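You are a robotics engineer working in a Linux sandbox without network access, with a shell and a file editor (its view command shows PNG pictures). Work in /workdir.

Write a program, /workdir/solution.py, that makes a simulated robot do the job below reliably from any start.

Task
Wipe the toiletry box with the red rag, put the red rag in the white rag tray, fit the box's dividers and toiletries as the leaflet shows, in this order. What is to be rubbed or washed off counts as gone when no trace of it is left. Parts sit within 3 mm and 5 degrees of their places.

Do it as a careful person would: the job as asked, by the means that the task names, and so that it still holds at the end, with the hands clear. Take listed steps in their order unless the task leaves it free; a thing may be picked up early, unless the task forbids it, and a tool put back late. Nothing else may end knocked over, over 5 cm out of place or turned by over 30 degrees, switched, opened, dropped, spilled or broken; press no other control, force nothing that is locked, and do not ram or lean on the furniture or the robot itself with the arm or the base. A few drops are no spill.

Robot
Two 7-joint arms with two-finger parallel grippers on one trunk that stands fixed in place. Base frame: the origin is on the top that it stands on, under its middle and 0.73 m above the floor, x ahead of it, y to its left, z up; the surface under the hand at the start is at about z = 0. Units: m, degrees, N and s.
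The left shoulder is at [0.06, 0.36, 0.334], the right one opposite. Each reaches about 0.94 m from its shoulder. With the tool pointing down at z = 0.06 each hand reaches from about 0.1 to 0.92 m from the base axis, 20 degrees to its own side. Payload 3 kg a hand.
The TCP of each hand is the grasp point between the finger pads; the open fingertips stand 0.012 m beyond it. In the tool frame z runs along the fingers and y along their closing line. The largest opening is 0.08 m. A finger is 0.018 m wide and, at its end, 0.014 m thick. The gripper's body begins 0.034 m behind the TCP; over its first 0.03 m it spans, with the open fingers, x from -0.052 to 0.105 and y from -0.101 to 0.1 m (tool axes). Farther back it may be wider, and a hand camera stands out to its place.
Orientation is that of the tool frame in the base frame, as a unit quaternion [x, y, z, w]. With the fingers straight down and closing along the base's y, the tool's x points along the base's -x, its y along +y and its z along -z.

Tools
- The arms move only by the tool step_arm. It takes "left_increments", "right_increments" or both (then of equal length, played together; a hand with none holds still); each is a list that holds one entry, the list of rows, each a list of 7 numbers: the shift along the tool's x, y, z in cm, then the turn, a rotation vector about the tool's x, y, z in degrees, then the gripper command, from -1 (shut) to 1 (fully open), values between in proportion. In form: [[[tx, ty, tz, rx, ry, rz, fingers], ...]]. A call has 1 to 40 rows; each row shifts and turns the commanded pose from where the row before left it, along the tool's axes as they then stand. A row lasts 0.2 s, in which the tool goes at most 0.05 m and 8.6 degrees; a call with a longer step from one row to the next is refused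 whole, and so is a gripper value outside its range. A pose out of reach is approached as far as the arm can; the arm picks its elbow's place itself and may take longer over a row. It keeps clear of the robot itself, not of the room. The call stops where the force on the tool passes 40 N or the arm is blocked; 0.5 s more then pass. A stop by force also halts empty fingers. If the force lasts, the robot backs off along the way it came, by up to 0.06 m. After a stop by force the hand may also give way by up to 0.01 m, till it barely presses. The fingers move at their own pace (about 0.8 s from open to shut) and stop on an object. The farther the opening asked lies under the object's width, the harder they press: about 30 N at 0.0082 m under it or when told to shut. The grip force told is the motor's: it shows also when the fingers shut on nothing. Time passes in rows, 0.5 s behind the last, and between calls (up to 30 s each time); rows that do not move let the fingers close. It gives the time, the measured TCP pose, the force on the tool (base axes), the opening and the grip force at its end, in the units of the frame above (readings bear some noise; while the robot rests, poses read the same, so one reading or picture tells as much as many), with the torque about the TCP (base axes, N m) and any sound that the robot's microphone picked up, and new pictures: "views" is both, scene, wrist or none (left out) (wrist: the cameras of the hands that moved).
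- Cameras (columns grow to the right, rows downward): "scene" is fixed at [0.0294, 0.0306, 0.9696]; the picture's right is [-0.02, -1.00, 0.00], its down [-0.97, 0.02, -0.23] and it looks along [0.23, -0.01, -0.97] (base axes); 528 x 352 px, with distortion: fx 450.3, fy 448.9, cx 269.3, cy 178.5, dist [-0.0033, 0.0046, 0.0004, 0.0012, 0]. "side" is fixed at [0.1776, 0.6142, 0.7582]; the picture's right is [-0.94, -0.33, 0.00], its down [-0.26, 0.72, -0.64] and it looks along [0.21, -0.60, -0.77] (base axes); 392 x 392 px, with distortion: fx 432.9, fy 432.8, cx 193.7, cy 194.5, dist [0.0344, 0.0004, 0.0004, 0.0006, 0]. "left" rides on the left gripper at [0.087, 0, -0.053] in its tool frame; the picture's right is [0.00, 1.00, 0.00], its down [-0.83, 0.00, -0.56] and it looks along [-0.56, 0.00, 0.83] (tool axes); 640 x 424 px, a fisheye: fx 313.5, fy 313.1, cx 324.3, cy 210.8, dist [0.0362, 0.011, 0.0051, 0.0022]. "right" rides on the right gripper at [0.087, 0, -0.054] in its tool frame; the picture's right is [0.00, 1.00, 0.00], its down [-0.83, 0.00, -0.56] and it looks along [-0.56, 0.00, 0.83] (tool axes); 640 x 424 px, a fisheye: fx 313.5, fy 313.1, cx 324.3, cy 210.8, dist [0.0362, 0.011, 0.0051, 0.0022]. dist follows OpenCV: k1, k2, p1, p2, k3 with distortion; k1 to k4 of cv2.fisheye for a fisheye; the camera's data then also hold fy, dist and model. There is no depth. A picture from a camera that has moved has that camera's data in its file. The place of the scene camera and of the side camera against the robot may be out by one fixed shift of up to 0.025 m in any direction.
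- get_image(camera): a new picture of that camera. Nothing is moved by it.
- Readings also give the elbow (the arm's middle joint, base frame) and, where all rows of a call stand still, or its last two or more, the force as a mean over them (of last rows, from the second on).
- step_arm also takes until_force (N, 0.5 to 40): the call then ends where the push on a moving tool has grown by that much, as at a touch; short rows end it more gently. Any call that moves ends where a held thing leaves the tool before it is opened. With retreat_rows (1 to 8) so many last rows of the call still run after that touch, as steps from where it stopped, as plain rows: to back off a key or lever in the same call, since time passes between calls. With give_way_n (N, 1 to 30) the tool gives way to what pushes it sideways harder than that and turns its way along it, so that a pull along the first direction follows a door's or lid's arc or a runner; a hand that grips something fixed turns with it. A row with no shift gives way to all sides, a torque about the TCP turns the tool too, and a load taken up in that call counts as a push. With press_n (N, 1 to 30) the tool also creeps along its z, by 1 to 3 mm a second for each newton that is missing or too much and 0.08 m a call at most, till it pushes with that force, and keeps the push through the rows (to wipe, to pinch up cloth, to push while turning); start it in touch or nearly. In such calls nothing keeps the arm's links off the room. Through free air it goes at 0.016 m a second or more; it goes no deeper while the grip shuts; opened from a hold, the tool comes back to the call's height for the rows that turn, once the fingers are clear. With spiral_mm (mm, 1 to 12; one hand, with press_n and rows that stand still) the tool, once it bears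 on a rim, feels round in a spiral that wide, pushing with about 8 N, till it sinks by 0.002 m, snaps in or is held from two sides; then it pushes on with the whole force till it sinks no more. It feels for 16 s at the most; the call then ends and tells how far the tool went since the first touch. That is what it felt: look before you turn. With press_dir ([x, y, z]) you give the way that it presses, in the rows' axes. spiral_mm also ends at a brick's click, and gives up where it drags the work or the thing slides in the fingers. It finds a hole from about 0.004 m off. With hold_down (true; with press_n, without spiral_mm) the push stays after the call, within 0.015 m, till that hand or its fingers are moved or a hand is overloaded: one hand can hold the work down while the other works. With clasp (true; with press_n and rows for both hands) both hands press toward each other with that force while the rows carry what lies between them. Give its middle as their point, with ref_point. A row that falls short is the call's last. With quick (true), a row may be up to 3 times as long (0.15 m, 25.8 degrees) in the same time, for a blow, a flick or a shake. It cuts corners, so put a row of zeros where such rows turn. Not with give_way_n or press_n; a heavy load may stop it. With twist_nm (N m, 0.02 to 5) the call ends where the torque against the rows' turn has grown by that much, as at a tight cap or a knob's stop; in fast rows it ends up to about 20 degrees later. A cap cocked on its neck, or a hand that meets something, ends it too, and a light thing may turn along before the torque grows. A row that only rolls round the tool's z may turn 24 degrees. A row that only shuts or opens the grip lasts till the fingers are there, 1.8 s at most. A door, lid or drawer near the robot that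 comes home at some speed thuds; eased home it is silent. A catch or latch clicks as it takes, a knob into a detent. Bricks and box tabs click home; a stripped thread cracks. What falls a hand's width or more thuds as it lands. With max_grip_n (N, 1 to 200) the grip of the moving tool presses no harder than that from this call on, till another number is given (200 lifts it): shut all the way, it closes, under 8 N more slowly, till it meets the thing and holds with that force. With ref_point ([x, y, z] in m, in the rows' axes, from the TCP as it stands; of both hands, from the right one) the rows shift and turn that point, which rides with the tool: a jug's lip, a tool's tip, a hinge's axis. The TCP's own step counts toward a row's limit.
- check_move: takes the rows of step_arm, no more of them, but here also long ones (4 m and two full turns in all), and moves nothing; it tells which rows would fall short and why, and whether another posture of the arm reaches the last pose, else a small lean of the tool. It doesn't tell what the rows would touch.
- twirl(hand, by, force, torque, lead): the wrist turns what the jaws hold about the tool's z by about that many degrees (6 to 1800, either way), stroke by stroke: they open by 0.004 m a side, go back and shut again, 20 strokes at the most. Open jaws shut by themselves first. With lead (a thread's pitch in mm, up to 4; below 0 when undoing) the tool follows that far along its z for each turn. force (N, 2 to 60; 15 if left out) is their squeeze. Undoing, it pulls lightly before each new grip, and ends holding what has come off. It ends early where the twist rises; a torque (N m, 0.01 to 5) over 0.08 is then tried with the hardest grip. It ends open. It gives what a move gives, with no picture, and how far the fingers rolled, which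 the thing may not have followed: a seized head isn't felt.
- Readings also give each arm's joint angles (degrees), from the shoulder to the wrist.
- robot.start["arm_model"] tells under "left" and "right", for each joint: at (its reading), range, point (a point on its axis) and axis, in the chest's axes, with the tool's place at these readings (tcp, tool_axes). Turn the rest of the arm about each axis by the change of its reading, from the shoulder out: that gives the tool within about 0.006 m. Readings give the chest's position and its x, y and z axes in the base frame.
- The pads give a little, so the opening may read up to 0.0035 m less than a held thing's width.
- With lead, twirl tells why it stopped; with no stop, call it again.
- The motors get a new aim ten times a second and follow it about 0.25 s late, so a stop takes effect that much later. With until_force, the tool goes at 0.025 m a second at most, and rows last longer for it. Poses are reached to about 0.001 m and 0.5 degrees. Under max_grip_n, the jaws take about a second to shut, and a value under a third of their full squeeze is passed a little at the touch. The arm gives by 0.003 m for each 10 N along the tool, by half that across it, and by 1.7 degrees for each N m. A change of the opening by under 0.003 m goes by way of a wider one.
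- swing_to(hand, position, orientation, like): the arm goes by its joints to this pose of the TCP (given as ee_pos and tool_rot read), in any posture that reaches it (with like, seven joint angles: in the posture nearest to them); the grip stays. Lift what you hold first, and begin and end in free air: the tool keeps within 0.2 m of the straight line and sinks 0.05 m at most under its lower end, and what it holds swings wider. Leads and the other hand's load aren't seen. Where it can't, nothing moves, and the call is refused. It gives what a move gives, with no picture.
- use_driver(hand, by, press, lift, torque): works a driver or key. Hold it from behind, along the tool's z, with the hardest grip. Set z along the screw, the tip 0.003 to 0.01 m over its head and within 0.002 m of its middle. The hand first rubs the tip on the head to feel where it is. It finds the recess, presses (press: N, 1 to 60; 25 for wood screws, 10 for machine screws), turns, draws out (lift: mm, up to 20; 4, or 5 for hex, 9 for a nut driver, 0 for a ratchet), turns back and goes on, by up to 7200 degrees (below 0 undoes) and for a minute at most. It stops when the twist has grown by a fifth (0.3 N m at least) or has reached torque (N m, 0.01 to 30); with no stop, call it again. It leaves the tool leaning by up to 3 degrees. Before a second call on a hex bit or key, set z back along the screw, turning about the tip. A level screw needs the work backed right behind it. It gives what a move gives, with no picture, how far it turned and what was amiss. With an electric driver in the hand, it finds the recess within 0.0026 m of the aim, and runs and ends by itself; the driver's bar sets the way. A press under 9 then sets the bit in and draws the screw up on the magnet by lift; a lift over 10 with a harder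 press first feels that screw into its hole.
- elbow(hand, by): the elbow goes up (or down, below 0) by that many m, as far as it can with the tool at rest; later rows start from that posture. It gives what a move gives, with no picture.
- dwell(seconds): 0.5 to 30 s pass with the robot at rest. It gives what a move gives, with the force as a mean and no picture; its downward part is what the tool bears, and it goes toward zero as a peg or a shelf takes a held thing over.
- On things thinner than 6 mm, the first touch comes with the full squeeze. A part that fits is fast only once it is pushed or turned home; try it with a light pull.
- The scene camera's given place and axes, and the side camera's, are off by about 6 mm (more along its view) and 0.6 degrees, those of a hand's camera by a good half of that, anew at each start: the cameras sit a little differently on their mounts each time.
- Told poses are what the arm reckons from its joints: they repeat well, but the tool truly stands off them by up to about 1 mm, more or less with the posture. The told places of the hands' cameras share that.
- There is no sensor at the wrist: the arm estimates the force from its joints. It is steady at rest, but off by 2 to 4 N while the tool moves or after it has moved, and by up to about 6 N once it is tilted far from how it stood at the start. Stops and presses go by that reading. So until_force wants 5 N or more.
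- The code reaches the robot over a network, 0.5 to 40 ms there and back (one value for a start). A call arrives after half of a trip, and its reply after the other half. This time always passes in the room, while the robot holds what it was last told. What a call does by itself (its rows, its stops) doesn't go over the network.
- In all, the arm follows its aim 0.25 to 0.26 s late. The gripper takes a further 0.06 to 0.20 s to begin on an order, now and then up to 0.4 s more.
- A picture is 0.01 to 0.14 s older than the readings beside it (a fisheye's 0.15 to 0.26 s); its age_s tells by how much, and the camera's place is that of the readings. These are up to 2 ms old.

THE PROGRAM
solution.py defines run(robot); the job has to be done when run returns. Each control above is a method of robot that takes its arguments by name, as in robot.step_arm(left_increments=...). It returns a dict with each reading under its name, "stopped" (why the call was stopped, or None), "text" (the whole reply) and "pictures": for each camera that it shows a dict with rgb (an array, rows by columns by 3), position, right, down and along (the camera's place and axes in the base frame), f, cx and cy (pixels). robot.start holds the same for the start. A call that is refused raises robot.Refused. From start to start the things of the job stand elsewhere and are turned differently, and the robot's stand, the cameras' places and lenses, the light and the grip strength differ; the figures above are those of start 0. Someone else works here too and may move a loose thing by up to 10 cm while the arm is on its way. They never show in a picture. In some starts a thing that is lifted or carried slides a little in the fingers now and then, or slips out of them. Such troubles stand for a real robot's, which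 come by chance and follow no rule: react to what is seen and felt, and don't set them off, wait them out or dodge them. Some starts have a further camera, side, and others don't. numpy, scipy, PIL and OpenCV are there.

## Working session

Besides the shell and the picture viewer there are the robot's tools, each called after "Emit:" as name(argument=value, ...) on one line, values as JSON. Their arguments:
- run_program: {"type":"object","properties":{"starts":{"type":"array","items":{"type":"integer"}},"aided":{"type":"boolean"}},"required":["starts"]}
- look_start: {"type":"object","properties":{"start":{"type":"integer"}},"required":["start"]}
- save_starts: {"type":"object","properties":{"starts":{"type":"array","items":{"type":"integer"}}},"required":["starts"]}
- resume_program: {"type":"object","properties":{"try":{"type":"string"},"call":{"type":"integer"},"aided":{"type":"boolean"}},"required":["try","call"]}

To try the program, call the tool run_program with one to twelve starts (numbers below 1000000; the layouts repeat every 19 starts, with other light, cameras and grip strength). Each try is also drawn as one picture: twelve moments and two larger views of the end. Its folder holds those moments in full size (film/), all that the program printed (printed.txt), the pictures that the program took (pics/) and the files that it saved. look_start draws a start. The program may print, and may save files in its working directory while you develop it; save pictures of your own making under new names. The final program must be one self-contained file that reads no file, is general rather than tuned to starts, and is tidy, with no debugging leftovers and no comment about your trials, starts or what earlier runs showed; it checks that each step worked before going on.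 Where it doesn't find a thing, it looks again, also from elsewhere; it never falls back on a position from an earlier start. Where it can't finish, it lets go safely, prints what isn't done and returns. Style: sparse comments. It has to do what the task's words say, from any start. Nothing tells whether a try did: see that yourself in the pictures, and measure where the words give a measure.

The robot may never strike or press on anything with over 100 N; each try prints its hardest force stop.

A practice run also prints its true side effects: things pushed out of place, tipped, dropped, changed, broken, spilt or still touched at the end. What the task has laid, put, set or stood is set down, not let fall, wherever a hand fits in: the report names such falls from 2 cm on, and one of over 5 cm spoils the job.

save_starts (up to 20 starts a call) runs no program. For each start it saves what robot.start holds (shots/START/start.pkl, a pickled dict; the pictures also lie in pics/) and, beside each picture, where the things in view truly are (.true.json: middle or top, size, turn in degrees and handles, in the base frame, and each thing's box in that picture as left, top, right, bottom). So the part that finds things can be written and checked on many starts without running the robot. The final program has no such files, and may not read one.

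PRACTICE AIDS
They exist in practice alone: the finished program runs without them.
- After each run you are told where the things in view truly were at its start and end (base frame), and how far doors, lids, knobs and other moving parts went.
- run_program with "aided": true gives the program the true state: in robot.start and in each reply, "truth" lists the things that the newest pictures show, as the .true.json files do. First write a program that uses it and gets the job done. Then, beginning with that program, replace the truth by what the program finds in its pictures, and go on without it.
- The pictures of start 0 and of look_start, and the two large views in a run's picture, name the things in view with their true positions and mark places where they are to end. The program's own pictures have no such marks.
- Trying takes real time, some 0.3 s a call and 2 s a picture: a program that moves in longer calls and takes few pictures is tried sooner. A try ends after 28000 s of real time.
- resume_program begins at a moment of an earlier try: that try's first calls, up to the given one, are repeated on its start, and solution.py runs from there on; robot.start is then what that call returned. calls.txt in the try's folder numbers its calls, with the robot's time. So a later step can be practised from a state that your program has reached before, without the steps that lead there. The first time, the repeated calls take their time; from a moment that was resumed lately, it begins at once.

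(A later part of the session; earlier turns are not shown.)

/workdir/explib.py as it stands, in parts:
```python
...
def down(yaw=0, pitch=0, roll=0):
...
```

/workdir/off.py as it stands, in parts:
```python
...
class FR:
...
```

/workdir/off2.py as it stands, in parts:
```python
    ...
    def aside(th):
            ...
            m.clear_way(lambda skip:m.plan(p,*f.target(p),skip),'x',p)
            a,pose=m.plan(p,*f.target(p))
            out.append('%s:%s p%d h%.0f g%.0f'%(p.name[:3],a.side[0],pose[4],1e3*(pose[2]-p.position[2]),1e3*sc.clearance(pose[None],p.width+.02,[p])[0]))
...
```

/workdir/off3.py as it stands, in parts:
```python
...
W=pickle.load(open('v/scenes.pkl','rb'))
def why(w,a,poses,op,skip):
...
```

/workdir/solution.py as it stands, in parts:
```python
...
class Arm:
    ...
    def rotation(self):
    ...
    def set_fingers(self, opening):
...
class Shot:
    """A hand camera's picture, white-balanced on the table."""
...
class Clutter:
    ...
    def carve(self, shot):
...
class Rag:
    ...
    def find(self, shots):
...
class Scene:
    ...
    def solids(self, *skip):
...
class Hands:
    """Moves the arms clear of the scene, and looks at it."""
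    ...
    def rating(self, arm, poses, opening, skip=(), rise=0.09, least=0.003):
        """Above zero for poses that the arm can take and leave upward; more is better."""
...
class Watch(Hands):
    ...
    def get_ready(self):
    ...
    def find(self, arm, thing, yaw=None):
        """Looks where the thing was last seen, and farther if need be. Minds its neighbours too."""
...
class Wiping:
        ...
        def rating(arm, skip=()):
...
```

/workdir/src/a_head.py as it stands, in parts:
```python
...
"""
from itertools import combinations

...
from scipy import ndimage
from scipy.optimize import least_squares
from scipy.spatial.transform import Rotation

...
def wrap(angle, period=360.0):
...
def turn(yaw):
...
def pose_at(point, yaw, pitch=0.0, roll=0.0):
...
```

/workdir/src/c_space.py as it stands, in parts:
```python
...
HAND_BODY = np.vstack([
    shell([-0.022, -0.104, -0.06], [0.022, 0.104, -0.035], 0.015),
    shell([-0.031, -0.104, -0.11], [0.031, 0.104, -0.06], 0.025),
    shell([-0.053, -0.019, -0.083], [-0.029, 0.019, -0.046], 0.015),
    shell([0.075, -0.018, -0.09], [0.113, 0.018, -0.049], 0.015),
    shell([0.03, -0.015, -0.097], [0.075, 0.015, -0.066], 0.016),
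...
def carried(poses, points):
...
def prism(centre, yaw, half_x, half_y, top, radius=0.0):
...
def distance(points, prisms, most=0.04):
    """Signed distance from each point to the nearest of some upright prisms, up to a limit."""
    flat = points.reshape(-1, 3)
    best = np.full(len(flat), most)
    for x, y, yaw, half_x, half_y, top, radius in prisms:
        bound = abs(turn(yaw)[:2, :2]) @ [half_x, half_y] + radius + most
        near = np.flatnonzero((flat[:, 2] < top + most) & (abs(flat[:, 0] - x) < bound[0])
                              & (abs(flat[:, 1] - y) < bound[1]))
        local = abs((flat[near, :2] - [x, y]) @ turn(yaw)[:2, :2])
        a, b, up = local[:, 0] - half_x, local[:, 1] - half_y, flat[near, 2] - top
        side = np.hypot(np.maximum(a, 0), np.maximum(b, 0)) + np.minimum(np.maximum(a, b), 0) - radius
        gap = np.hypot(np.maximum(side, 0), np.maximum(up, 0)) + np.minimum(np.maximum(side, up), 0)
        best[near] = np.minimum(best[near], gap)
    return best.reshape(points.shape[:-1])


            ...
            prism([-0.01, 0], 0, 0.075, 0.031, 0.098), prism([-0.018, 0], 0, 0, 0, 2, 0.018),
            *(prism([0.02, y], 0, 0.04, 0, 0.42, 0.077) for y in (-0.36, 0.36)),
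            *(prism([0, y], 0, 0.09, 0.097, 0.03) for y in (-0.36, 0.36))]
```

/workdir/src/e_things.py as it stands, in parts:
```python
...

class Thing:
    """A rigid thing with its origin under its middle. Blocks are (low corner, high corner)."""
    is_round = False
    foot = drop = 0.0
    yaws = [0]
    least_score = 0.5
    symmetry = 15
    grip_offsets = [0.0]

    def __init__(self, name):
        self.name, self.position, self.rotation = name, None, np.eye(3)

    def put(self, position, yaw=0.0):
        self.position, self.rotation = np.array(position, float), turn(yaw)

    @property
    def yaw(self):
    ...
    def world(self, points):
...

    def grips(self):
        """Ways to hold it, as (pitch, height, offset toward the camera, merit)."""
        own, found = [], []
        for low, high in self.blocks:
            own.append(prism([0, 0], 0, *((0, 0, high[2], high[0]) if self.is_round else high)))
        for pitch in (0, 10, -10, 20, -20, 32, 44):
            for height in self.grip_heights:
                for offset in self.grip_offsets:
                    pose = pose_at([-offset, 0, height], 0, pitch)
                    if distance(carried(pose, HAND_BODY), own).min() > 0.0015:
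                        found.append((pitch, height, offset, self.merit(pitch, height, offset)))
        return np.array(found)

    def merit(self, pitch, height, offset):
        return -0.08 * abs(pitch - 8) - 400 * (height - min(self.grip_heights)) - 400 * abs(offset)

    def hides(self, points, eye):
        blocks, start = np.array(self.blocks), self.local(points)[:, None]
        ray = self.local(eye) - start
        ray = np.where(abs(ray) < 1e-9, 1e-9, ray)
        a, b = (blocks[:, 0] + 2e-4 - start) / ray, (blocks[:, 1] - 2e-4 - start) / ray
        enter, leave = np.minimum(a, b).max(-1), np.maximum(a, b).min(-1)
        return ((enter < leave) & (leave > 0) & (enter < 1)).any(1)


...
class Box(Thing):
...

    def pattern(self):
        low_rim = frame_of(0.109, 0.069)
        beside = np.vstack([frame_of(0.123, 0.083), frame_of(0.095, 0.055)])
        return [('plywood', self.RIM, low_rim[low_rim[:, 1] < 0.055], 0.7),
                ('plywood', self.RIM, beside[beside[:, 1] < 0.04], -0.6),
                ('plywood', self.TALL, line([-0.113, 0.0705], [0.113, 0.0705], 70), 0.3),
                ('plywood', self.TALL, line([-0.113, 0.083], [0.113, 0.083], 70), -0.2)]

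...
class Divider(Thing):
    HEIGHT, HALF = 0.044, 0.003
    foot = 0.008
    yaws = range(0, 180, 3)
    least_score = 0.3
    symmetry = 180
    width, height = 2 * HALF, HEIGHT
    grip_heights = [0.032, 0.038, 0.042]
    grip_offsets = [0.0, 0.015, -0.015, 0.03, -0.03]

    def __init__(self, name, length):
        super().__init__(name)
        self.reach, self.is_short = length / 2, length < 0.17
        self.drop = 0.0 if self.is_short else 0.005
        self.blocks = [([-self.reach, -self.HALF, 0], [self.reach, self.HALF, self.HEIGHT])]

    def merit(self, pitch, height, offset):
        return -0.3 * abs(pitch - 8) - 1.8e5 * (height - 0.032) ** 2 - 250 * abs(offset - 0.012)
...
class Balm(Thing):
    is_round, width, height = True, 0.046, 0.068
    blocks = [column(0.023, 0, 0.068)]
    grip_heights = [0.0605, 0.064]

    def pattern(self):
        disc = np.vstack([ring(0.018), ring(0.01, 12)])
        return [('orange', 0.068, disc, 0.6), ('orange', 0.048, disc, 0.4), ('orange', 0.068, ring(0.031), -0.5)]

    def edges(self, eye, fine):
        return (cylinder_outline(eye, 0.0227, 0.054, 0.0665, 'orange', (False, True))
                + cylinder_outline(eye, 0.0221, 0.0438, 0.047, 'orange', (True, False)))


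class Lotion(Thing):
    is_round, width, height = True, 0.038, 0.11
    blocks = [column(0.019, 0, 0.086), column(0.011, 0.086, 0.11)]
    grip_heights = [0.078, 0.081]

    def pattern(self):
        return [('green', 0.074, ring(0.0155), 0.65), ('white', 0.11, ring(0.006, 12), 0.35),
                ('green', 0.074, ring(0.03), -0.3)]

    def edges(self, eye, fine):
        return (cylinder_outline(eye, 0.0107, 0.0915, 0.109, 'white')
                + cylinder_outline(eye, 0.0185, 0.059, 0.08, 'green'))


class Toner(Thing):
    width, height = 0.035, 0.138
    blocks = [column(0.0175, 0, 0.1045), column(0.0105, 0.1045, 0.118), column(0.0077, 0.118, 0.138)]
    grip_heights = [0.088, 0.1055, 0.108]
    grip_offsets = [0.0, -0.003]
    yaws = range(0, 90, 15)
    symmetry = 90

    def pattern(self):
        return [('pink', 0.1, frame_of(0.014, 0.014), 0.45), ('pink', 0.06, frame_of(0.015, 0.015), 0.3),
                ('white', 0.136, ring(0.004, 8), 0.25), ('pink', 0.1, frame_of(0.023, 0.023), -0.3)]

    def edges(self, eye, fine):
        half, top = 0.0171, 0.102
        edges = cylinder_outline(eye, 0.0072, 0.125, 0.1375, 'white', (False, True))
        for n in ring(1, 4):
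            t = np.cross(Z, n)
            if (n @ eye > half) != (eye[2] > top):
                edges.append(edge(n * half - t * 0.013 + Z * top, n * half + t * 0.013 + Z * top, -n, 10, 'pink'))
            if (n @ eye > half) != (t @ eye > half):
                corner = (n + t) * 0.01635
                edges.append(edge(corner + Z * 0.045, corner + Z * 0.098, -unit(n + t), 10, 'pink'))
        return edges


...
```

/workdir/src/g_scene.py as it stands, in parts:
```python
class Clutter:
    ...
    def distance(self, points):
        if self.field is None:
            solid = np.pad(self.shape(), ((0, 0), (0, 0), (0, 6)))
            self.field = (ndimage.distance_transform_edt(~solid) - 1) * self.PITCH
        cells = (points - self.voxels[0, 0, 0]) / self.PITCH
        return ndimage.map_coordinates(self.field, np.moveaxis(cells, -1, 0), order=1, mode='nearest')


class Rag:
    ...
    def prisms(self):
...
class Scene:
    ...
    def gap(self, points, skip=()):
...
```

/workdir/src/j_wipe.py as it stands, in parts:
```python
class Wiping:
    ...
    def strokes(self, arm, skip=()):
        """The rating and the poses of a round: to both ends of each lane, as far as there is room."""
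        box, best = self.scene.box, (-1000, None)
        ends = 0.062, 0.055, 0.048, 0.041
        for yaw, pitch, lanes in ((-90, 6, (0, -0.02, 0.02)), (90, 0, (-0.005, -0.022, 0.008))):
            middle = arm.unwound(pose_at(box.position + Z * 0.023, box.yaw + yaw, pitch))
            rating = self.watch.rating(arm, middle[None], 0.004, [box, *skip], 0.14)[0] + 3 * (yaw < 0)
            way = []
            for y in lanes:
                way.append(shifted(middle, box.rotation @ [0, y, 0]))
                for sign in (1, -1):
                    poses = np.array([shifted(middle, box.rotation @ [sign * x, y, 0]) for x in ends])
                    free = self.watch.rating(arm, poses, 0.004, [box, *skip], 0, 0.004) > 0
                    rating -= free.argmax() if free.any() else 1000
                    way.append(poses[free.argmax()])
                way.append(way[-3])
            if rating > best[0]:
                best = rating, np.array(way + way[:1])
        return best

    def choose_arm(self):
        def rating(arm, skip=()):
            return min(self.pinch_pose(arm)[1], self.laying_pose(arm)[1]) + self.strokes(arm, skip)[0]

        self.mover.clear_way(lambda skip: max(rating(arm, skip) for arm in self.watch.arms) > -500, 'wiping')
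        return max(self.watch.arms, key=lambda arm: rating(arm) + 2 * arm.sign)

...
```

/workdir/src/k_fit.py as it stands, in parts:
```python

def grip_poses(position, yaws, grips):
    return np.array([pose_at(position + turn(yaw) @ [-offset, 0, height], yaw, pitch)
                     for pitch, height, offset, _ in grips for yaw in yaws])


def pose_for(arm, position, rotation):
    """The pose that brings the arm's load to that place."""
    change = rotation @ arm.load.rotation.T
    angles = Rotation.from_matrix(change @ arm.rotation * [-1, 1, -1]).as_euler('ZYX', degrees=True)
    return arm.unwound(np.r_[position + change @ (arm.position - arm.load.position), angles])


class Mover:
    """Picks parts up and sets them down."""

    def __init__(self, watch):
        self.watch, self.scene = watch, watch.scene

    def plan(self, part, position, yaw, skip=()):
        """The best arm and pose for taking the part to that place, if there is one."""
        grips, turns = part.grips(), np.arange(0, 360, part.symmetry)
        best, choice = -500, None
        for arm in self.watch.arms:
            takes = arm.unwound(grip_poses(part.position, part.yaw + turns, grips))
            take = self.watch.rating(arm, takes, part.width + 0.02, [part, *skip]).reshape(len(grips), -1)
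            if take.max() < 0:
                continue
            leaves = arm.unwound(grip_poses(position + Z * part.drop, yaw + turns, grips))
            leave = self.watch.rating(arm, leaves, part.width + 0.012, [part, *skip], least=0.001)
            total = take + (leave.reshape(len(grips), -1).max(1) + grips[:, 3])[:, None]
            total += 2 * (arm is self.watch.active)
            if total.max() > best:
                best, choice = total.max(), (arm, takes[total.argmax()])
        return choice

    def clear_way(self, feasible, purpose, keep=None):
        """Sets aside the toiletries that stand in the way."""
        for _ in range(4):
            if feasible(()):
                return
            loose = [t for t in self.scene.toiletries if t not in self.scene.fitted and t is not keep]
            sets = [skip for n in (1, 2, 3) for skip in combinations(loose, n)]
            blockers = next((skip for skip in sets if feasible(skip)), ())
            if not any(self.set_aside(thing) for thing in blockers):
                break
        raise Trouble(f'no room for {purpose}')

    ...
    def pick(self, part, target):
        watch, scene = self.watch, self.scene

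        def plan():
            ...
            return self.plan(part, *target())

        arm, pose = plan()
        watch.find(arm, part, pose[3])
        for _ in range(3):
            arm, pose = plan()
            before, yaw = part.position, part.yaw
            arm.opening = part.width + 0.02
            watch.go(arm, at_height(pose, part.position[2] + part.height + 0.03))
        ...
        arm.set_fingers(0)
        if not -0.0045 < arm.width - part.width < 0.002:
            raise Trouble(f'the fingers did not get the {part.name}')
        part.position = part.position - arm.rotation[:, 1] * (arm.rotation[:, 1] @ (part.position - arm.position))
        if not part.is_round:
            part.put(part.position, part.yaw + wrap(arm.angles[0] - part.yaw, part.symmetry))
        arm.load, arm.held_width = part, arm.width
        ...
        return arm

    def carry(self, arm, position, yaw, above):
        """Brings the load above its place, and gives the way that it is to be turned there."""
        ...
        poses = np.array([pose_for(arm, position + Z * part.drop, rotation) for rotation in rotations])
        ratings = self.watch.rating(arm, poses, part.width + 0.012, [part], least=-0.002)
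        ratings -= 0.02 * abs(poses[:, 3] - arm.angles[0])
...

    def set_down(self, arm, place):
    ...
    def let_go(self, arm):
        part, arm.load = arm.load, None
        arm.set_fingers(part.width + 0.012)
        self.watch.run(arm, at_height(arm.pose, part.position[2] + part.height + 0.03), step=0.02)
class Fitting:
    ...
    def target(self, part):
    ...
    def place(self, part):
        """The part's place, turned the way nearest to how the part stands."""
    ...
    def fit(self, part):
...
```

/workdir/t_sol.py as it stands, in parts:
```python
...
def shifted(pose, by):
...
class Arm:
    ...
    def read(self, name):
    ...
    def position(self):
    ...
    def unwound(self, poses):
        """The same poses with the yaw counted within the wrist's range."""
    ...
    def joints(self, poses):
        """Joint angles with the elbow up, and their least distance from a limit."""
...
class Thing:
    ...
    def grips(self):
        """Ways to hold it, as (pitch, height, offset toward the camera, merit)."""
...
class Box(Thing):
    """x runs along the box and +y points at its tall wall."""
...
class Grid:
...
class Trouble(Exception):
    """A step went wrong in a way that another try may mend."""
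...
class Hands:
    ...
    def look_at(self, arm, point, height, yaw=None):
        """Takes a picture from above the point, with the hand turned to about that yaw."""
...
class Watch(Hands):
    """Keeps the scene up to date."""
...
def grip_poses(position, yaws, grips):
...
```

```bash
cd /workdir; python3 - <<'E'
p='src/c_space.py'; s=open(p).read()
s=s.replace("np.full(len(flat), most)","np.full(len(flat), float(most))"); open(p,'w').write(s)
p='src/g_scene.py'; s=open(p).read()
s=s.replace("(ndimage.distance_transform_edt(~solid) - 1) * self.PITCH","(ndimage.distance_transform_edt(~solid) - ndimage.distance_transform_edt(solid)\n                          + np.where(solid, 0.5, -0.5)) * self.PITCH"); open(p,'w').write(s)
p='src/k_fit.py'; s=open(p).read()
i=s.index("    def clear_way("); j=s.index("        arm, pose = plan()\n        watch.find")
s=s[:i]+'''    def blockers(self, feasible, keep=None):
        loose = [t for t in self.scene.toiletries if t not in self.scene.fitted and t is not keep]
        return next((skip for n in (1, 2, 3) for skip in combinations(loose, n) if feasible(skip)), ())

    def clear_way(self, feasible, thing):
        """Makes room for work at the thing: by a closer look, or by setting toiletries aside."""
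        if feasible(()):
            return
        self.watch.look_around(thing)
        for _ in range(4):
            if feasible(()):
                return
            movable = [*self.blockers(feasible, thing), *([thing] if thing in self.scene.toiletries else [])]
            if not any(self.set_aside(other) for other in movable):
                break
        raise Trouble(f'no room for the hand at the {thing.name}')

    def free_spots(self, thing):
        scene = self.scene
        spots = Grid([0.16, -0.3], [0.48, 0.4], 0.02).points.reshape(-1, 3)
        room = np.minimum(scene.gap(spots + Z * 0.03, [thing]), distance(spots, scene.rag.prisms()))
        slack = distance(spots, [prism(scene.box.position, scene.box.yaw, Box.L + 0.04, Box.W + 0.01, 1)], 1) - 0.06
        for other in scene.parts:
            if other is not thing and other not in scene.fitted:
                apart = 0.15 if isinstance(other, Divider) else 0.1
                slack = np.minimum(slack, np.linalg.norm(spots - other.position, axis=1) - apart)
        for arm in self.watch.arms:
            slack = np.minimum(slack, np.linalg.norm(spots[:, :2] - arm.shoulder[:2], axis=1) - 0.3)
        away = np.linalg.norm(spots - thing.position, axis=1)
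        usable = (room > thing.width / 2 + 0.014) & (slack > -0.04) & (away > 0.04)
        return spots[usable][np.argsort((away - 10 * np.minimum(slack, 0.01))[usable])]

    def set_aside(self, thing):
        for spot in self.free_spots(thing)[:40:4]:
            if self.plan(thing, spot, thing.yaw):
                arm = self.pick(thing, lambda: (spot, thing.yaw))
                self.set_down(arm, self.carry(arm, spot, thing.yaw, 0.03))
                return True
        return False

    def pick(self, part, target):
        watch, scene = self.watch, self.scene

        def plan():
            self.clear_way(lambda skip: self.plan(part, *target(), skip), part)
            return self.plan(part, *target())

'''+s[j:]
open(p,'w').write(s)
p='src/j_wipe.py'; s=open(p).read()
s=s.replace("> -500, 'wiping')","> -500, self.scene.box)").replace("0, 0.004) > 0","0, 0.0025) > 0")
open(p,'w').write(s)
p='src/i_watch.py'; s=open(p).read()
s+='''
    def look_around(self, thing):
        """Views from several sides show how far unknown things near it really reach."""
        arm = max(self.arms, key=lambda a: -abs(np.linalg.norm(thing.position[:2] - a.shoulder[:2]) - 0.48))
        outward = Y * np.sign(thing.position[1])
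        for offset in (0.05 * outward + 0.13 * X, 0.04 * outward, 0.05 * outward - 0.08 * X):
            with suppress(Trouble):
                self.look_at(arm, thing.position + offset, 0.33)
'''
open(p,'w').write(s)
p='src/a_head.py'; s=open(p).read()
s=s.replace("from itertools","from contextlib import suppress\nfrom itertools").replace("from scipy.optimize import least_squares\n","")
open(p,'w').write(s)
E
sed -i "s/,'x',p)/,p)/; s/out=\[\]/out=[]; w.look_around=lambda t:out.append('LOOK')/" off2.py; python3 off.py >/dev/null; python3 off2.py
```

```text
1 4 wipe r [(12, 16, 14), (20, 20, 17)] | fir:l p10 h38 g3 | sec:r p10 h32 g18 | lon:l p10 h42 g40 | bal:r p44 h64 g14 | lot:r p10 h78 g33 | ton:l p44 h88 g11
2 6 wipe r [(21, 21, -983), (23, 23, 26)] | fir:l p10 h38 g3 | sec:l p10 h38 g3 | lon:l p0 h38 g13 | LOOK | NOSPOT balm | FAIL balm pot | lot:l p32 h78 g7 | ton:l p44 h88 g40
3 6 LOOK | ASIDE balm->[0.44 0.  ] | wipe r [(19, 21, 21), (21, 23, 24)] | fir:l p-10 h38 g3 | sec:l p-10 h32 g11 | LOOK | FAIL long divider | bal:r p0 h64 g24 | lot:l p0 h78 g4 | ton:l p44 h88 g30
4 5 wipe r [(20, 20, -1000), (23, 19, 23)] | fir:r p10 h38 g3 | sec:r p10 h38 g3 | lon:r p0 h38 g35 | bal:r p0 h64 g40 | lot:r p32 h78 g19 | LOOK | NOSPOT tone | FAIL toner bottle
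5 5 wipe l [(20, 21, 24), (23, 18, 23)] | fir:l p10 h38 g3 | sec:r p10 h32 g19 | lon:l p0 h38 g20 | bal:l p-10 h64 g17 | lot:r p10 h78 g20 | ton:l p44 h88 g40
6 5 wipe r [(20, 21, -1000), (23, 17, 24)] | fir:r p0 h42 g5 | sec:r p0 h42 g5 | lon:r p0 h38 g19 | bal:l p32 h64 g21 | lot:r p10 h78 g40 | LOOK | NOSPOT tone | FAIL toner bottle
8 6 wipe r [(21, 21, 21), (23, 23, 26)] | fir:l p0 h42 g5 | sec:l p0 h42 g5 | lon:l p0 h38 g27 | LOOK | NOSPOT balm | FAIL balm pot | lot:l p0 h78 g14 | ton:l p44 h88 g21
9 5 wipe r [(20, 21, -1000), (23, 18, 26)] | fir:r p10 h32 g3 | sec:l p10 h42 g6 | lon:l p0 h38 g40 | bal:r p10 h64 g16 | lot:l p10 h78 g22 | ton:r p44 h88 g30
10 5 wipe r [(-1000, 21, -982), (18, 18, 23)] | fir:r p10 h38 g3 | sec:r p10 h38 g3 | lon:r p0 h38 g34 | bal:l p20 h64 g31 | lot:r p10 h78 g40 | ton:l p44 h88 g7
11 5 wipe r [(-1000, 21, 22), (18, 23, 23)] | fir:l p10 h38 g3 | sec:l p10 h32 g19 | lon:l p0 h38 g15 | bal:r p10 h64 g23 | lot:l p44 h78 g13 | ton:l p44 h108 g3
13 5 wipe r [(21, 21, -1000), (23, 21, 22)] | fir:l p0 h38 g4 | sec:l p10 h32 g19 | lon:l p0 h38 g30 | bal:l p-10 h64 g19 | lot:l p-20 h78 g12 | ton:r p44 h88 g38
14 5 wipe l [(19, 19, 23), (22, 21, 21)] | fir:l p0 h38 g4 | sec:l p10 h32 g19 | lon:l p0 h38 g40 | bal:l p-10 h64 g17 | lot:l p32 h78 g23 | ton:l p44 h88 g25
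16 7 wipe r [(15, 21, 20), (16, 23, 24)] | fir:l p0 h42 g6 | sec:l p0 h38 g4 | lon:l p0 h38 g28 | LOOK | NOSPOT balm | FAIL balm pot | lot:r p10 h78 g30 | ton:l p44 h88 g18
17 5 wipe r [(15, 19, -1000), (22, 20, 23)] | fir:r p10 h38 g3 | sec:r p10 h38 g3 | lon:l p10 h42 g38 | bal:r p10 h64 g29 | lot:l p10 h78 g29 | ton:l p44 h88 g19
18 6 wipe l [(20, 21, 23), (23, 19, 23)] | fir:l p10 h38 g3 | sec:r p10 h32 g19 | lon:l p0 h38 g27 | bal:l p10 h64 g28 | lot:l p0 h78 g18 | ton:l p44 h88 g29
```

```bash
cd /workdir; sed -i '/^for s,i in/,$d' off3.py; cat > t1.py <<'E'
from off3 import *
for s,i in ((4,5),(6,5)):
    sc=W[s]; w=Watch(FR(s)); w.scene=sc; p=sc.parts[i]; print(s,p.name,p.position,p.yaw)
    g=p.grips(); g=g[(g[:,2]==0)&(g[:,1]<.107)&np.isin(g[:,0],(0,20,44,-10))]; turns=np.arange(0,360,p.symmetry)
    for a in w.arms:
        t=a.unwound(grip_poses(p.position,p.yaw+turns,g)); q,m=a.joints(t); q2,m2=a.joints(shifted(t,Z*.09))
        for k in range(len(t)):
            if min(m[k],m2[k])>-12: print('  ',a.side,t[k,2:5].round(2),q[k].round(),round(m[k]),round(m2[k]),why(w,a,t[k:k+1],p.width+.02,[p]))
print(p.grips())
E
python3 t1.py
```

```text
4 toner bottle [ 0.185 -0.227 -0.   ] 50.56561566572185
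   left [   0.11 -219.43    0.  ] [  78.   28.    0.  116.   -0.   36. -141.] 14 14 {'fix': 1, 'clut': -14}
   left [   0.11 -129.43    0.  ] [ 78.  28.   0. 116.  -0.  36. -51.] 14 14 {'clut': -16}
   left [  0.11 -39.43   0.  ] [ 78.  28.   0. 116.  -0.  36.  39.] 14 14 {'fix': 1}
   left [   0.11 -219.43  -10.  ] [  77.   31.    0.  109.    8.   48. -149.] 16 17 {'fix': 1, 'clut': -24}
   left [   0.11 -129.43  -10.  ] [ 77.  26.   0. 120.  17.  28. -67.] 15 16 {'clut': -16}
   left [  0.11 -39.43 -10.  ] [ 78.  26.   0. 122. -15.  25.  52.] 14 12 {'fix': 1}
   left [ 0.11 50.57 20.  ] [ 78.  26.   0. 122.  40.  24.  92.] 14 7 {'clut': -15}
   left [   0.11 -219.43   20.  ] [  77.   26.    0.  124.  -41.   18. -105.] 15 13 {'fix': 1}
   left [   0.11 -129.43   20.  ] [ 82.  34.   0. 104. -17.  57. -36.] 7 7 {'fix': -55, 'clut': -7}
   left [  0.11 -39.43  20.  ] [ 75.  35.   0. 101.  13.  61.  27.] 19 20 {'fix': 1, 'clut': 5}
   left [ 0.11 50.57 44.  ] [ 73.  27.   0. 122.  86.  35.  49.] 22 23 {'clut': -15}
   left [   0.11 -219.43   44.  ] [  79.   26.    0.  123. -101.   27.  -47.] 11 12 {'fix': 1}
   left [   0.11 -129.43   44.  ] [ 87.  46.   0.  85. -28.  85. -31.] -2 -3 {'fix': -77, 'clut': -5}
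   left [  0.11 -39.43  44.  ] [71. 50.  0. 77. 21. 92. 25.] 27 27 {'fix': 3, 'clut': -14}
   right [ 0.11 50.57 20.  ] [ 47. -23.   0. 181.  -2.  41.  -2.] -7 -4 {'clut': -15}
   right [ 0.11 50.57 44.  ] [ 48.  -3.   0. 165.  -2.  62.  -1.] 9 10 {'clut': -15}
   right [  0.11 140.57  44.  ] [ 75. -17.   0. 181. -53.  52. -18.] -7 -9 {'fix': 1}
   right [  0.11 -39.43  44.  ] [ 19. -15.   0. 179.  48.  53.  17.] -5 -6 {'fix': 3, 'clut': -14}
6 toner bottle [ 0.182 -0.29  -0.002] 39.62060096522249
   left [ 0.1  39.62  0.  ] [ 79.  36.   0. 101.   0.  42. 119.] -10 -10 {'fix': -51, 'clut': -6}
   left [   0.1  -230.38    0.  ] [  79.   36.    0.  101.    0.   42. -151.] 11 12 {'fix': -42, 'clut': -4}
   left [   0.1  -140.38    0.  ] [ 79.  36.   0. 101.   0.  42. -61.] 11 12 {'fix': 0, 'clut': -6}
   left [  0.1  -50.38   0.  ] [ 79.  36.   0. 101.   0.  42.  29.] 11 12 {'fix': -42, 'clut': -1}
   left [   0.1  -230.38  -10.  ] [  78.   40.    0.   92.    6.   56. -156.] 14 14 {'fix': -42, 'clut': -14}
   left [   0.1  -140.38  -10.  ] [ 78.  35.   0. 105.  15.  36. -74.] 13 15 {'clut': -11}
   left [  0.1  -50.38 -10.  ] [ 80.  34.   0. 109. -10.  29.  38.] 11 10 {'fix': -42}
   left [ 0.1  39.62 20.  ] [ 77.  34.   0. 107.  33.  34.  90.] 15 13 {'fix': -27, 'clut': -18}
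   left [   0.1  -230.38   20.  ] [  79.   33.    0.  113.  -31.   18. -124.] 13 11 {'fix': -42}
   left [   0.1  -140.38   20.  ] [ 83.  42.   0.  90. -19.  61. -46.] 5 4 {'fix': -66, 'clut': 2}
   left [  0.1  -50.38  20.  ] [77. 46.  0. 81.  9. 71. 22.] 16 16 {'fix': -39, 'clut': -10}
   left [ 0.1  39.62 44.  ] [ 73.  35.   0. 107.  71.  43.  55.] 22 23 {'clut': -36}
   left [   0.1  -230.38   44.  ] [  78.   33.    0.  111. -104.   20.  -54.] 10 14 {'fix': -42}
   left [   0.1  -140.38   44.  ] [ 89.  54.   0.  71. -33.  87. -40.] -6 -6 {'fix': -71}
   right [ 0.1  39.62 44.  ] [ 34.  -9.   0. 172.  -4.  60.  -2.] 2 3 {'clut': -36}
   right [  0.1  -50.38  44.  ] [ -2. -19.   0. 183.  39.  55.  14.] -9 -9 {'fix': -30, 'clut': -25}
[[  0.      0.105   0.     -7.64 ]
 [  0.      0.105  -0.003  -8.84 ]
 [  0.      0.108   0.     -8.64 ]
 [  0.      0.108  -0.003  -9.84 ]
 [ 10.      0.105   0.     -7.16 ]
 [ 10.      0.105  -0.003  -8.36 ]
 [ 10.      0.108   0.     -8.16 ]
 [ 10.      0.108  -0.003  -9.36 ]
 [-10.      0.105   0.     -8.44 ]
 [-10.      0.105  -0.003  -9.64 ]
 [-10.      0.108   0.     -9.44 ]
 [-10.      0.108  -0.003 -10.64 ]
 [ 20.      0.105   0.     -7.96 ]
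 [ 20.      0.105  -0.003  -9.16 ]
 [ 20.      0.108   0.     -8.96 ]
 [ 20.      0.108  -0.003 -10.16 ]
 [-20.      0.105   0.     -9.24 ]
 [-20.      0.105  -0.003 -10.44 ]
 [-20.      0.108   0.    -10.24 ]
 [-20.      0.108  -0.003 -11.44 ]
 [ 32.      0.105   0.     -8.92 ]
 [ 32.      0.105  -0.003 -10.12 ]
 [ 32.      0.108   0.     -9.92 ]
 [ 32.      0.108  -0.003 -11.12 ]
 [ 44.      0.088  -0.003  -4.08 ]
 [ 44.      0.105   0.     -9.88 ]
 [ 44.      0.105  -0.003 -11.08 ]
 [ 44.      0.108   0.    -10.88 ]
 [ 44.      0.108  -0.003 -12.08 ]]
```

```bash
cd /workdir; python3 - <<'E'
p='src/e_things.py'; s=open(p).read()
i=s.index("    def grips(self):"); j=s.index("    def hides(")
s=s[:i]+'''    def grips(self):
        own = [prism([0, 0], 0, *((0, 0, high[2], high[0]) if self.is_round else high)) for _, high in self.blocks]
        grips = [Grip(twist, pitch, height, offset, width, merit - self.PITCH_COST * abs(pitch - 8))
                 for twist, height, offset, width, merit in self.holds for pitch in (0, 10, -10, 20, -20, 32, 44)]
        return [g for g in grips if distance(carried(g.pose(0 * Z, 0), HAND_BODY), own).min() > 0.0015]

'''+s[j:]
s=s.replace('''class Thing:
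    """A rigid thing with its origin under its middle. Blocks are (low corner, high corner)."""
''','''class Grip(namedtuple('Grip', 'twist pitch height offset width merit')):
    def pose(self, position, yaw):
        return pose_at(position + turn(yaw + self.twist) @ [-self.offset, 0, self.height], yaw + self.twist, self.pitch)


class Thing:
    """A rigid thing with its origin under its middle.

    Blocks are (low corner, high corner); holds are (twist, height, offset toward the camera, width, merit).
    """
    PITCH_COST = 0.08
''')
s=s.replace("    grip_offsets = [0.0]\n","")
s=s.replace('''    grip_heights = [0.032, 0.038, 0.042]
    grip_offsets = [0.0, 0.015, -0.015, 0.03, -0.03]
''','''    PITCH_COST = 0.3
    holds = [(0, height, offset, 0.006, merit - 250 * abs(offset - 0.012))
             for height, merit in ((0.032, 0), (0.038, -6), (0.042, -15)) for offset in (0, 0.014, -0.014, 0.03, -0.03)]
''')
i=s.index("    def merit(self, pitch, height, offset):\n        return -0.3"); j=s.index("    def pattern",i)
s=s[:i]+s[j:]
s=s.replace("grip_heights = [0.0605, 0.064]","holds = [(0, 0.0605, 0, 0.046, 0), (0, 0.064, 0, 0.046, -1.5)]")
s=s.replace("grip_heights = [0.078, 0.081]","holds = [(0, 0.078, 0, 0.038, 0), (0, 0.081, 0, 0.038, -1.5), (0, 0.104, 0, 0.022, -12)]")
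s=s.replace("""    grip_heights = [0.088, 0.1055, 0.108]
    grip_offsets = [0.0, -0.003]
""","""    holds = [(0, 0.088, -0.003, 0.035, 0), (0, 0.1055, 0, 0.035, -5),
             *((twist, 0.1195, 0, 0.021, -10) for twist in range(0, 90, 15))]
""")
open(p,'w').write(s)
p='src/a_head.py'; s=open(p).read()
s=s.replace("from contextlib","from collections import namedtuple\nfrom contextlib"); open(p,'w').write(s)
p='src/c_space.py'; s=open(p).read()
s=s.replace("prism([0.02, y], 0, 0.04, 0, 0.42, 0.077) for y in (-0.36, 0.36)),","prism([0.02, y], 0, 0.04, 0, top, radius) for y in (-0.36, 0.36)\n              for top, radius in ((0.1, 0.076), (0.42, 0.066))),"); open(p,'w').write(s)
p='src/k_fit.py'; s=open(p).read()
i=s.index("def grip_poses"); j=s.index("def pose_for")
s=s[:i]+s[j:]
i=s.index("    def plan(self"); j=s.index("    def blockers")
s=s[:i]+'''    def plan(self, part, position, yaw, skip=()):
        """The best arm, grip and pose for taking the part to that place, if there are any."""
        turns, skip = np.arange(0, 360, part.symmetry), [part, *skip]
        best, choice = -500, None
        for arm in self.watch.arms:
            for width, grips in groupby(part.grips(), lambda grip: grip.width):
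                grips = list(grips)
                takes = arm.unwound([g.pose(part.position, part.yaw + k) for g in grips for k in turns])
                leaves = arm.unwound([g.pose(position + Z * part.drop, yaw + k) for g in grips for k in turns])
                take = self.watch.rating(arm, takes, width + self.SPARE, skip).reshape(len(grips), -1)
                leave = self.watch.rating(arm, leaves, width + 0.012, skip, least=0.001).reshape(len(grips), -1)
                total = take + (leave.max(1) + [g.merit for g in grips])[:, None] + 2 * (arm is self.watch.active)
                if total.max() > best:
                    best, choice = total.max(), (arm, grips[total.argmax() // len(turns)], takes[total.argmax()])
        return choice

'''+s[j:]
s=s.replace('''    """Picks parts up and sets them down."""
''','''    """Picks parts up and sets them down."""
    SPARE = 0.018
''')
s=s.replace("arm, pose = plan()\n        watch.find","arm, grip, pose = plan()\n        watch.find").replace("arm, pose = plan()","arm, grip, pose = plan()")
s=s.replace("arm.opening = part.width + 0.02","arm.opening = grip.width + self.SPARE").replace("arm.width - part.width < 0.002","arm.width - grip.width < 0.002")
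s=s.replace("""        if not part.is_round:
            part.put(""","""        if grip.width == part.width and not part.is_round:
            part.put(""")
s=s.replace("self.watch.rating(arm, poses, part.width + 0.012,","self.watch.rating(arm, poses, arm.width + 0.014,").replace("arm.set_fingers(part.width + 0.012)","arm.set_fingers(arm.width + 0.014)")
open(p,'w').write(s)
p='src/a_head.py'; s=open(p).read()
s=s.replace("import combinations","import combinations, groupby"); open(p,'w').write(s)
E
sed -i "s/a,pose=m.plan/a,g,pose=m.plan/; s/p.width+.02/g.width+.018/" off2.py; python3 off.py >/dev/null; python3 off2.py
cat > exp_dbg.py <<'E'

import pickle, time, traceback
np.set_printoptions(suppress=True,linewidth=200,precision=2)
LOG=[]; TXT=[]
def say(*a):
    TXT.append(' '.join(str(x) for x in a))
def snap(self,arm):
    import sys
    r=self.robot.get_image(camera=arm.side); pic=r['pictures'][arm.side]
    f=sys._getframe(1); tag=f.f_code.co_name+'<'+f.f_back.f_code.co_name
    sc=self.scene
    LOG.append(dict(name=len(LOG),tag=tag,side=arm.side,pic=pic,truth=r.get('truth'),pose=arm.pose,pos=arm.position,rot=arm.rotation,width=arm.width,mount=arm.mount.copy(),clock=r['clock'],
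        load=arm.load.name if arm.load else None,belief={t.name:(t.position.copy(),t.rotation.copy()) for t in sc.solids()}))
    say('t%.0f'%r['clock'],'snap',len(LOG)-1,tag,arm.side,np.round(arm.pose[:3]*1e3,1),np.round(arm.pose[3:],1),'w%.1f'%(arm.width*1e3))
    shot=Shot(pic,arm); self.scene.clutter.carve(shot); return shot
Hands.snap=snap
_play=Arm.play
def play(self,rows,**o):
    s=_play(self,rows,**o)
    if s or o: say('t%.0f'%self.state['clock'],'  play',self.side,len(rows),{k:v for k,v in o.items() if k!='press_dir'},np.round(self.position*1e3,1),'F',self.read('force'),'w%.1f'%(self.width*1e3),(s or '')[:110],[l for l in self.state['text'].split('\n') if 'sound' in l or 'heard' in l or 'spiral' in l])
    return s
Arm.play=play
def tr(name,near=None):
    c=[t for t in LOG[-1]['truth'] or [] if t['name'] in name and 'centre' in t]
    if near is not None: c.sort(key=lambda t:np.linalg.norm(np.array(t['centre'])-near))
    return c[0] if c else None
def cmp(t):
    o=tr(t.name,t.position)
    if o is None: return '-'
    c=t.world(Z*t.blocks[-1][1][2]/2 if not isinstance(t,Box) else Z*.04)
    return 'err %s yaw %.1f tilt %s'%(np.round((c-o['centre'])*1e3,1),wrap(t.yaw-o['yaw'],t.symmetry if not t.is_round else 1e-9),o.get('tilt'))
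_sight=Fitting.sight
def sight(self,arm,*a,**k):
    p=arm.load; b=self.scene.box; b0=b.position.copy(),b.rotation.copy(); p0=(p.position.copy(),p.rotation.copy()) if p else None
    r=_sight(self,arm,*a,**k)
    d=lambda t,o:(np.round((t.position-o[0])@o[1]*1e3,1),np.round(Rotation.from_matrix(o[1].T@t.rotation).as_rotvec(degrees=True),2))
    say('     box moved',*d(b,b0),cmp(b))
    if p:
        pos,rot=self.place(p)
        say('     part moved',*d(p,p0),cmp(p),'| off place',*d(p,(pos,rot)))
    return r
Fitting.sight=sight
def dump():
    pickle.dump(LOG,open('log.pkl','wb')); open('trace.txt','w').write('\n'.join(TXT)+'\n')
E
cat > exp_a.py <<'E'
def run(robot):
    w=Watch(robot); m=Mover(w); f=Fitting(w,m)
    try:
        w.get_ready()
        for p in w.scene.parts:
            say('=====',p.name); f.fit(p)
        w.find(w.active,w.scene.box)
    except Exception as e:
        say(traceback.format_exc()); print(repr(e))
    dump()
E
cat src/*.py exp_dbg.py exp_a.py > solution.py
```

```text
1 5 wipe r [(12, 16, 14), (20, 20, 17)] | fir:l p10 h32 g4 | sec:r p10 h32 g19 | lon:l p10 h42 g40 | bal:r p44 h64 g25 | lot:r p10 h78 g33 | ton:l p44 h88 g12
2 11 wipe r [(21, 21, -983), (23, 23, 26)] | fir:l p10 h32 g4 | sec:l p10 h32 g4 | lon:l p0 h38 g13 | LOOK | NOSPOT balm | FAIL balm pot | lot:l p32 h78 g7 | ton:l p44 h88 g40
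3 11 LOOK | ASIDE balm->[0.44 0.  ] | wipe r [(19, 21, 21), (21, 23, 24)] | fir:l p20 h32 g4 | sec:l p-10 h32 g11 | LOOK | FAIL long divider | bal:r p0 h64 g24 | lot:l p10 h78 g4 | ton:l p44 h88 g30
4 7 wipe r [(20, 20, -1000), (23, 19, 23)] | fir:r p10 h32 g4 | sec:r p10 h32 g4 | lon:r p0 h38 g34 | bal:r p0 h64 g40 | lot:r p32 h78 g19 | ton:l p44 h88 g8
5 7 wipe l [(20, 21, 24), (23, 18, 23)] | fir:l p10 h32 g4 | sec:r p10 h32 g19 | lon:l p0 h38 g20 | bal:l p-10 h64 g17 | lot:r p10 h78 g20 | ton:l p44 h88 g40
6 7 wipe r [(20, 21, -1000), (23, 17, 24)] | fir:r p0 h42 g5 | sec:r p0 h42 g5 | lon:r p0 h38 g18 | bal:l p32 h64 g21 | lot:r p10 h78 g40 | ton:l p10 h120 g4
8 12 wipe r [(21, 21, 21), (23, 23, 26)] | fir:l p0 h42 g5 | sec:l p0 h42 g5 | lon:l p0 h38 g28 | LOOK | NOSPOT balm | FAIL balm pot | lot:l p0 h78 g19 | ton:l p44 h88 g21
9 7 wipe r [(20, 21, -1000), (23, 18, 26)] | fir:l p10 h32 g4 | sec:l p10 h32 g4 | lon:l p0 h38 g40 | bal:r p10 h64 g16 | lot:l p10 h78 g22 | ton:r p44 h88 g30
10 7 wipe r [(-1000, 21, -982), (18, 18, 23)] | fir:r p10 h32 g4 | sec:r p10 h32 g4 | lon:r p0 h38 g35 | bal:l p20 h64 g31 | lot:r p10 h78 g40 | ton:r p20 h106 g11
11 8 wipe r [(-1000, 21, 22), (18, 23, 23)] | fir:l p10 h32 g4 | sec:l p10 h32 g19 | lon:l p0 h38 g15 | bal:r p10 h64 g23 | lot:l p44 h78 g19 | ton:r p32 h120 g15
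13 9 wipe r [(21, 21, -1000), (23, 21, 22)] | fir:l p10 h32 g4 | sec:l p10 h32 g19 | lon:l p0 h38 g30 | bal:l p-10 h64 g19 | lot:l p-20 h78 g12 | ton:r p44 h88 g38
14 8 wipe l [(19, 19, 23), (22, 21, 21)] | fir:l p10 h32 g4 | sec:l p10 h32 g19 | lon:l p0 h38 g40 | bal:l p-10 h64 g17 | lot:l p32 h78 g23 | ton:l p44 h88 g25
16 14 wipe r [(15, 21, 20), (16, 23, 24)] | fir:r p20 h32 g3 | sec:l p10 h32 g4 | lon:l p0 h38 g28 | LOOK | NOSPOT balm | FAIL balm pot | lot:r p10 h78 g30 | ton:l p44 h88 g18
17 7 wipe r [(15, 19, -1000), (22, 20, 23)] | fir:r p10 h32 g4 | sec:r p10 h32 g4 | lon:l p10 h42 g39 | bal:r p10 h64 g29 | lot:l p10 h78 g29 | ton:l p44 h88 g19
18 8 wipe l [(20, 21, 23), (23, 19, 23)] | fir:l p10 h32 g4 | sec:r p10 h32 g19 | lon:l p0 h38 g28 | bal:l p10 h64 g18 | lot:l p0 h78 g18 | ton:l p44 h88 g29
```

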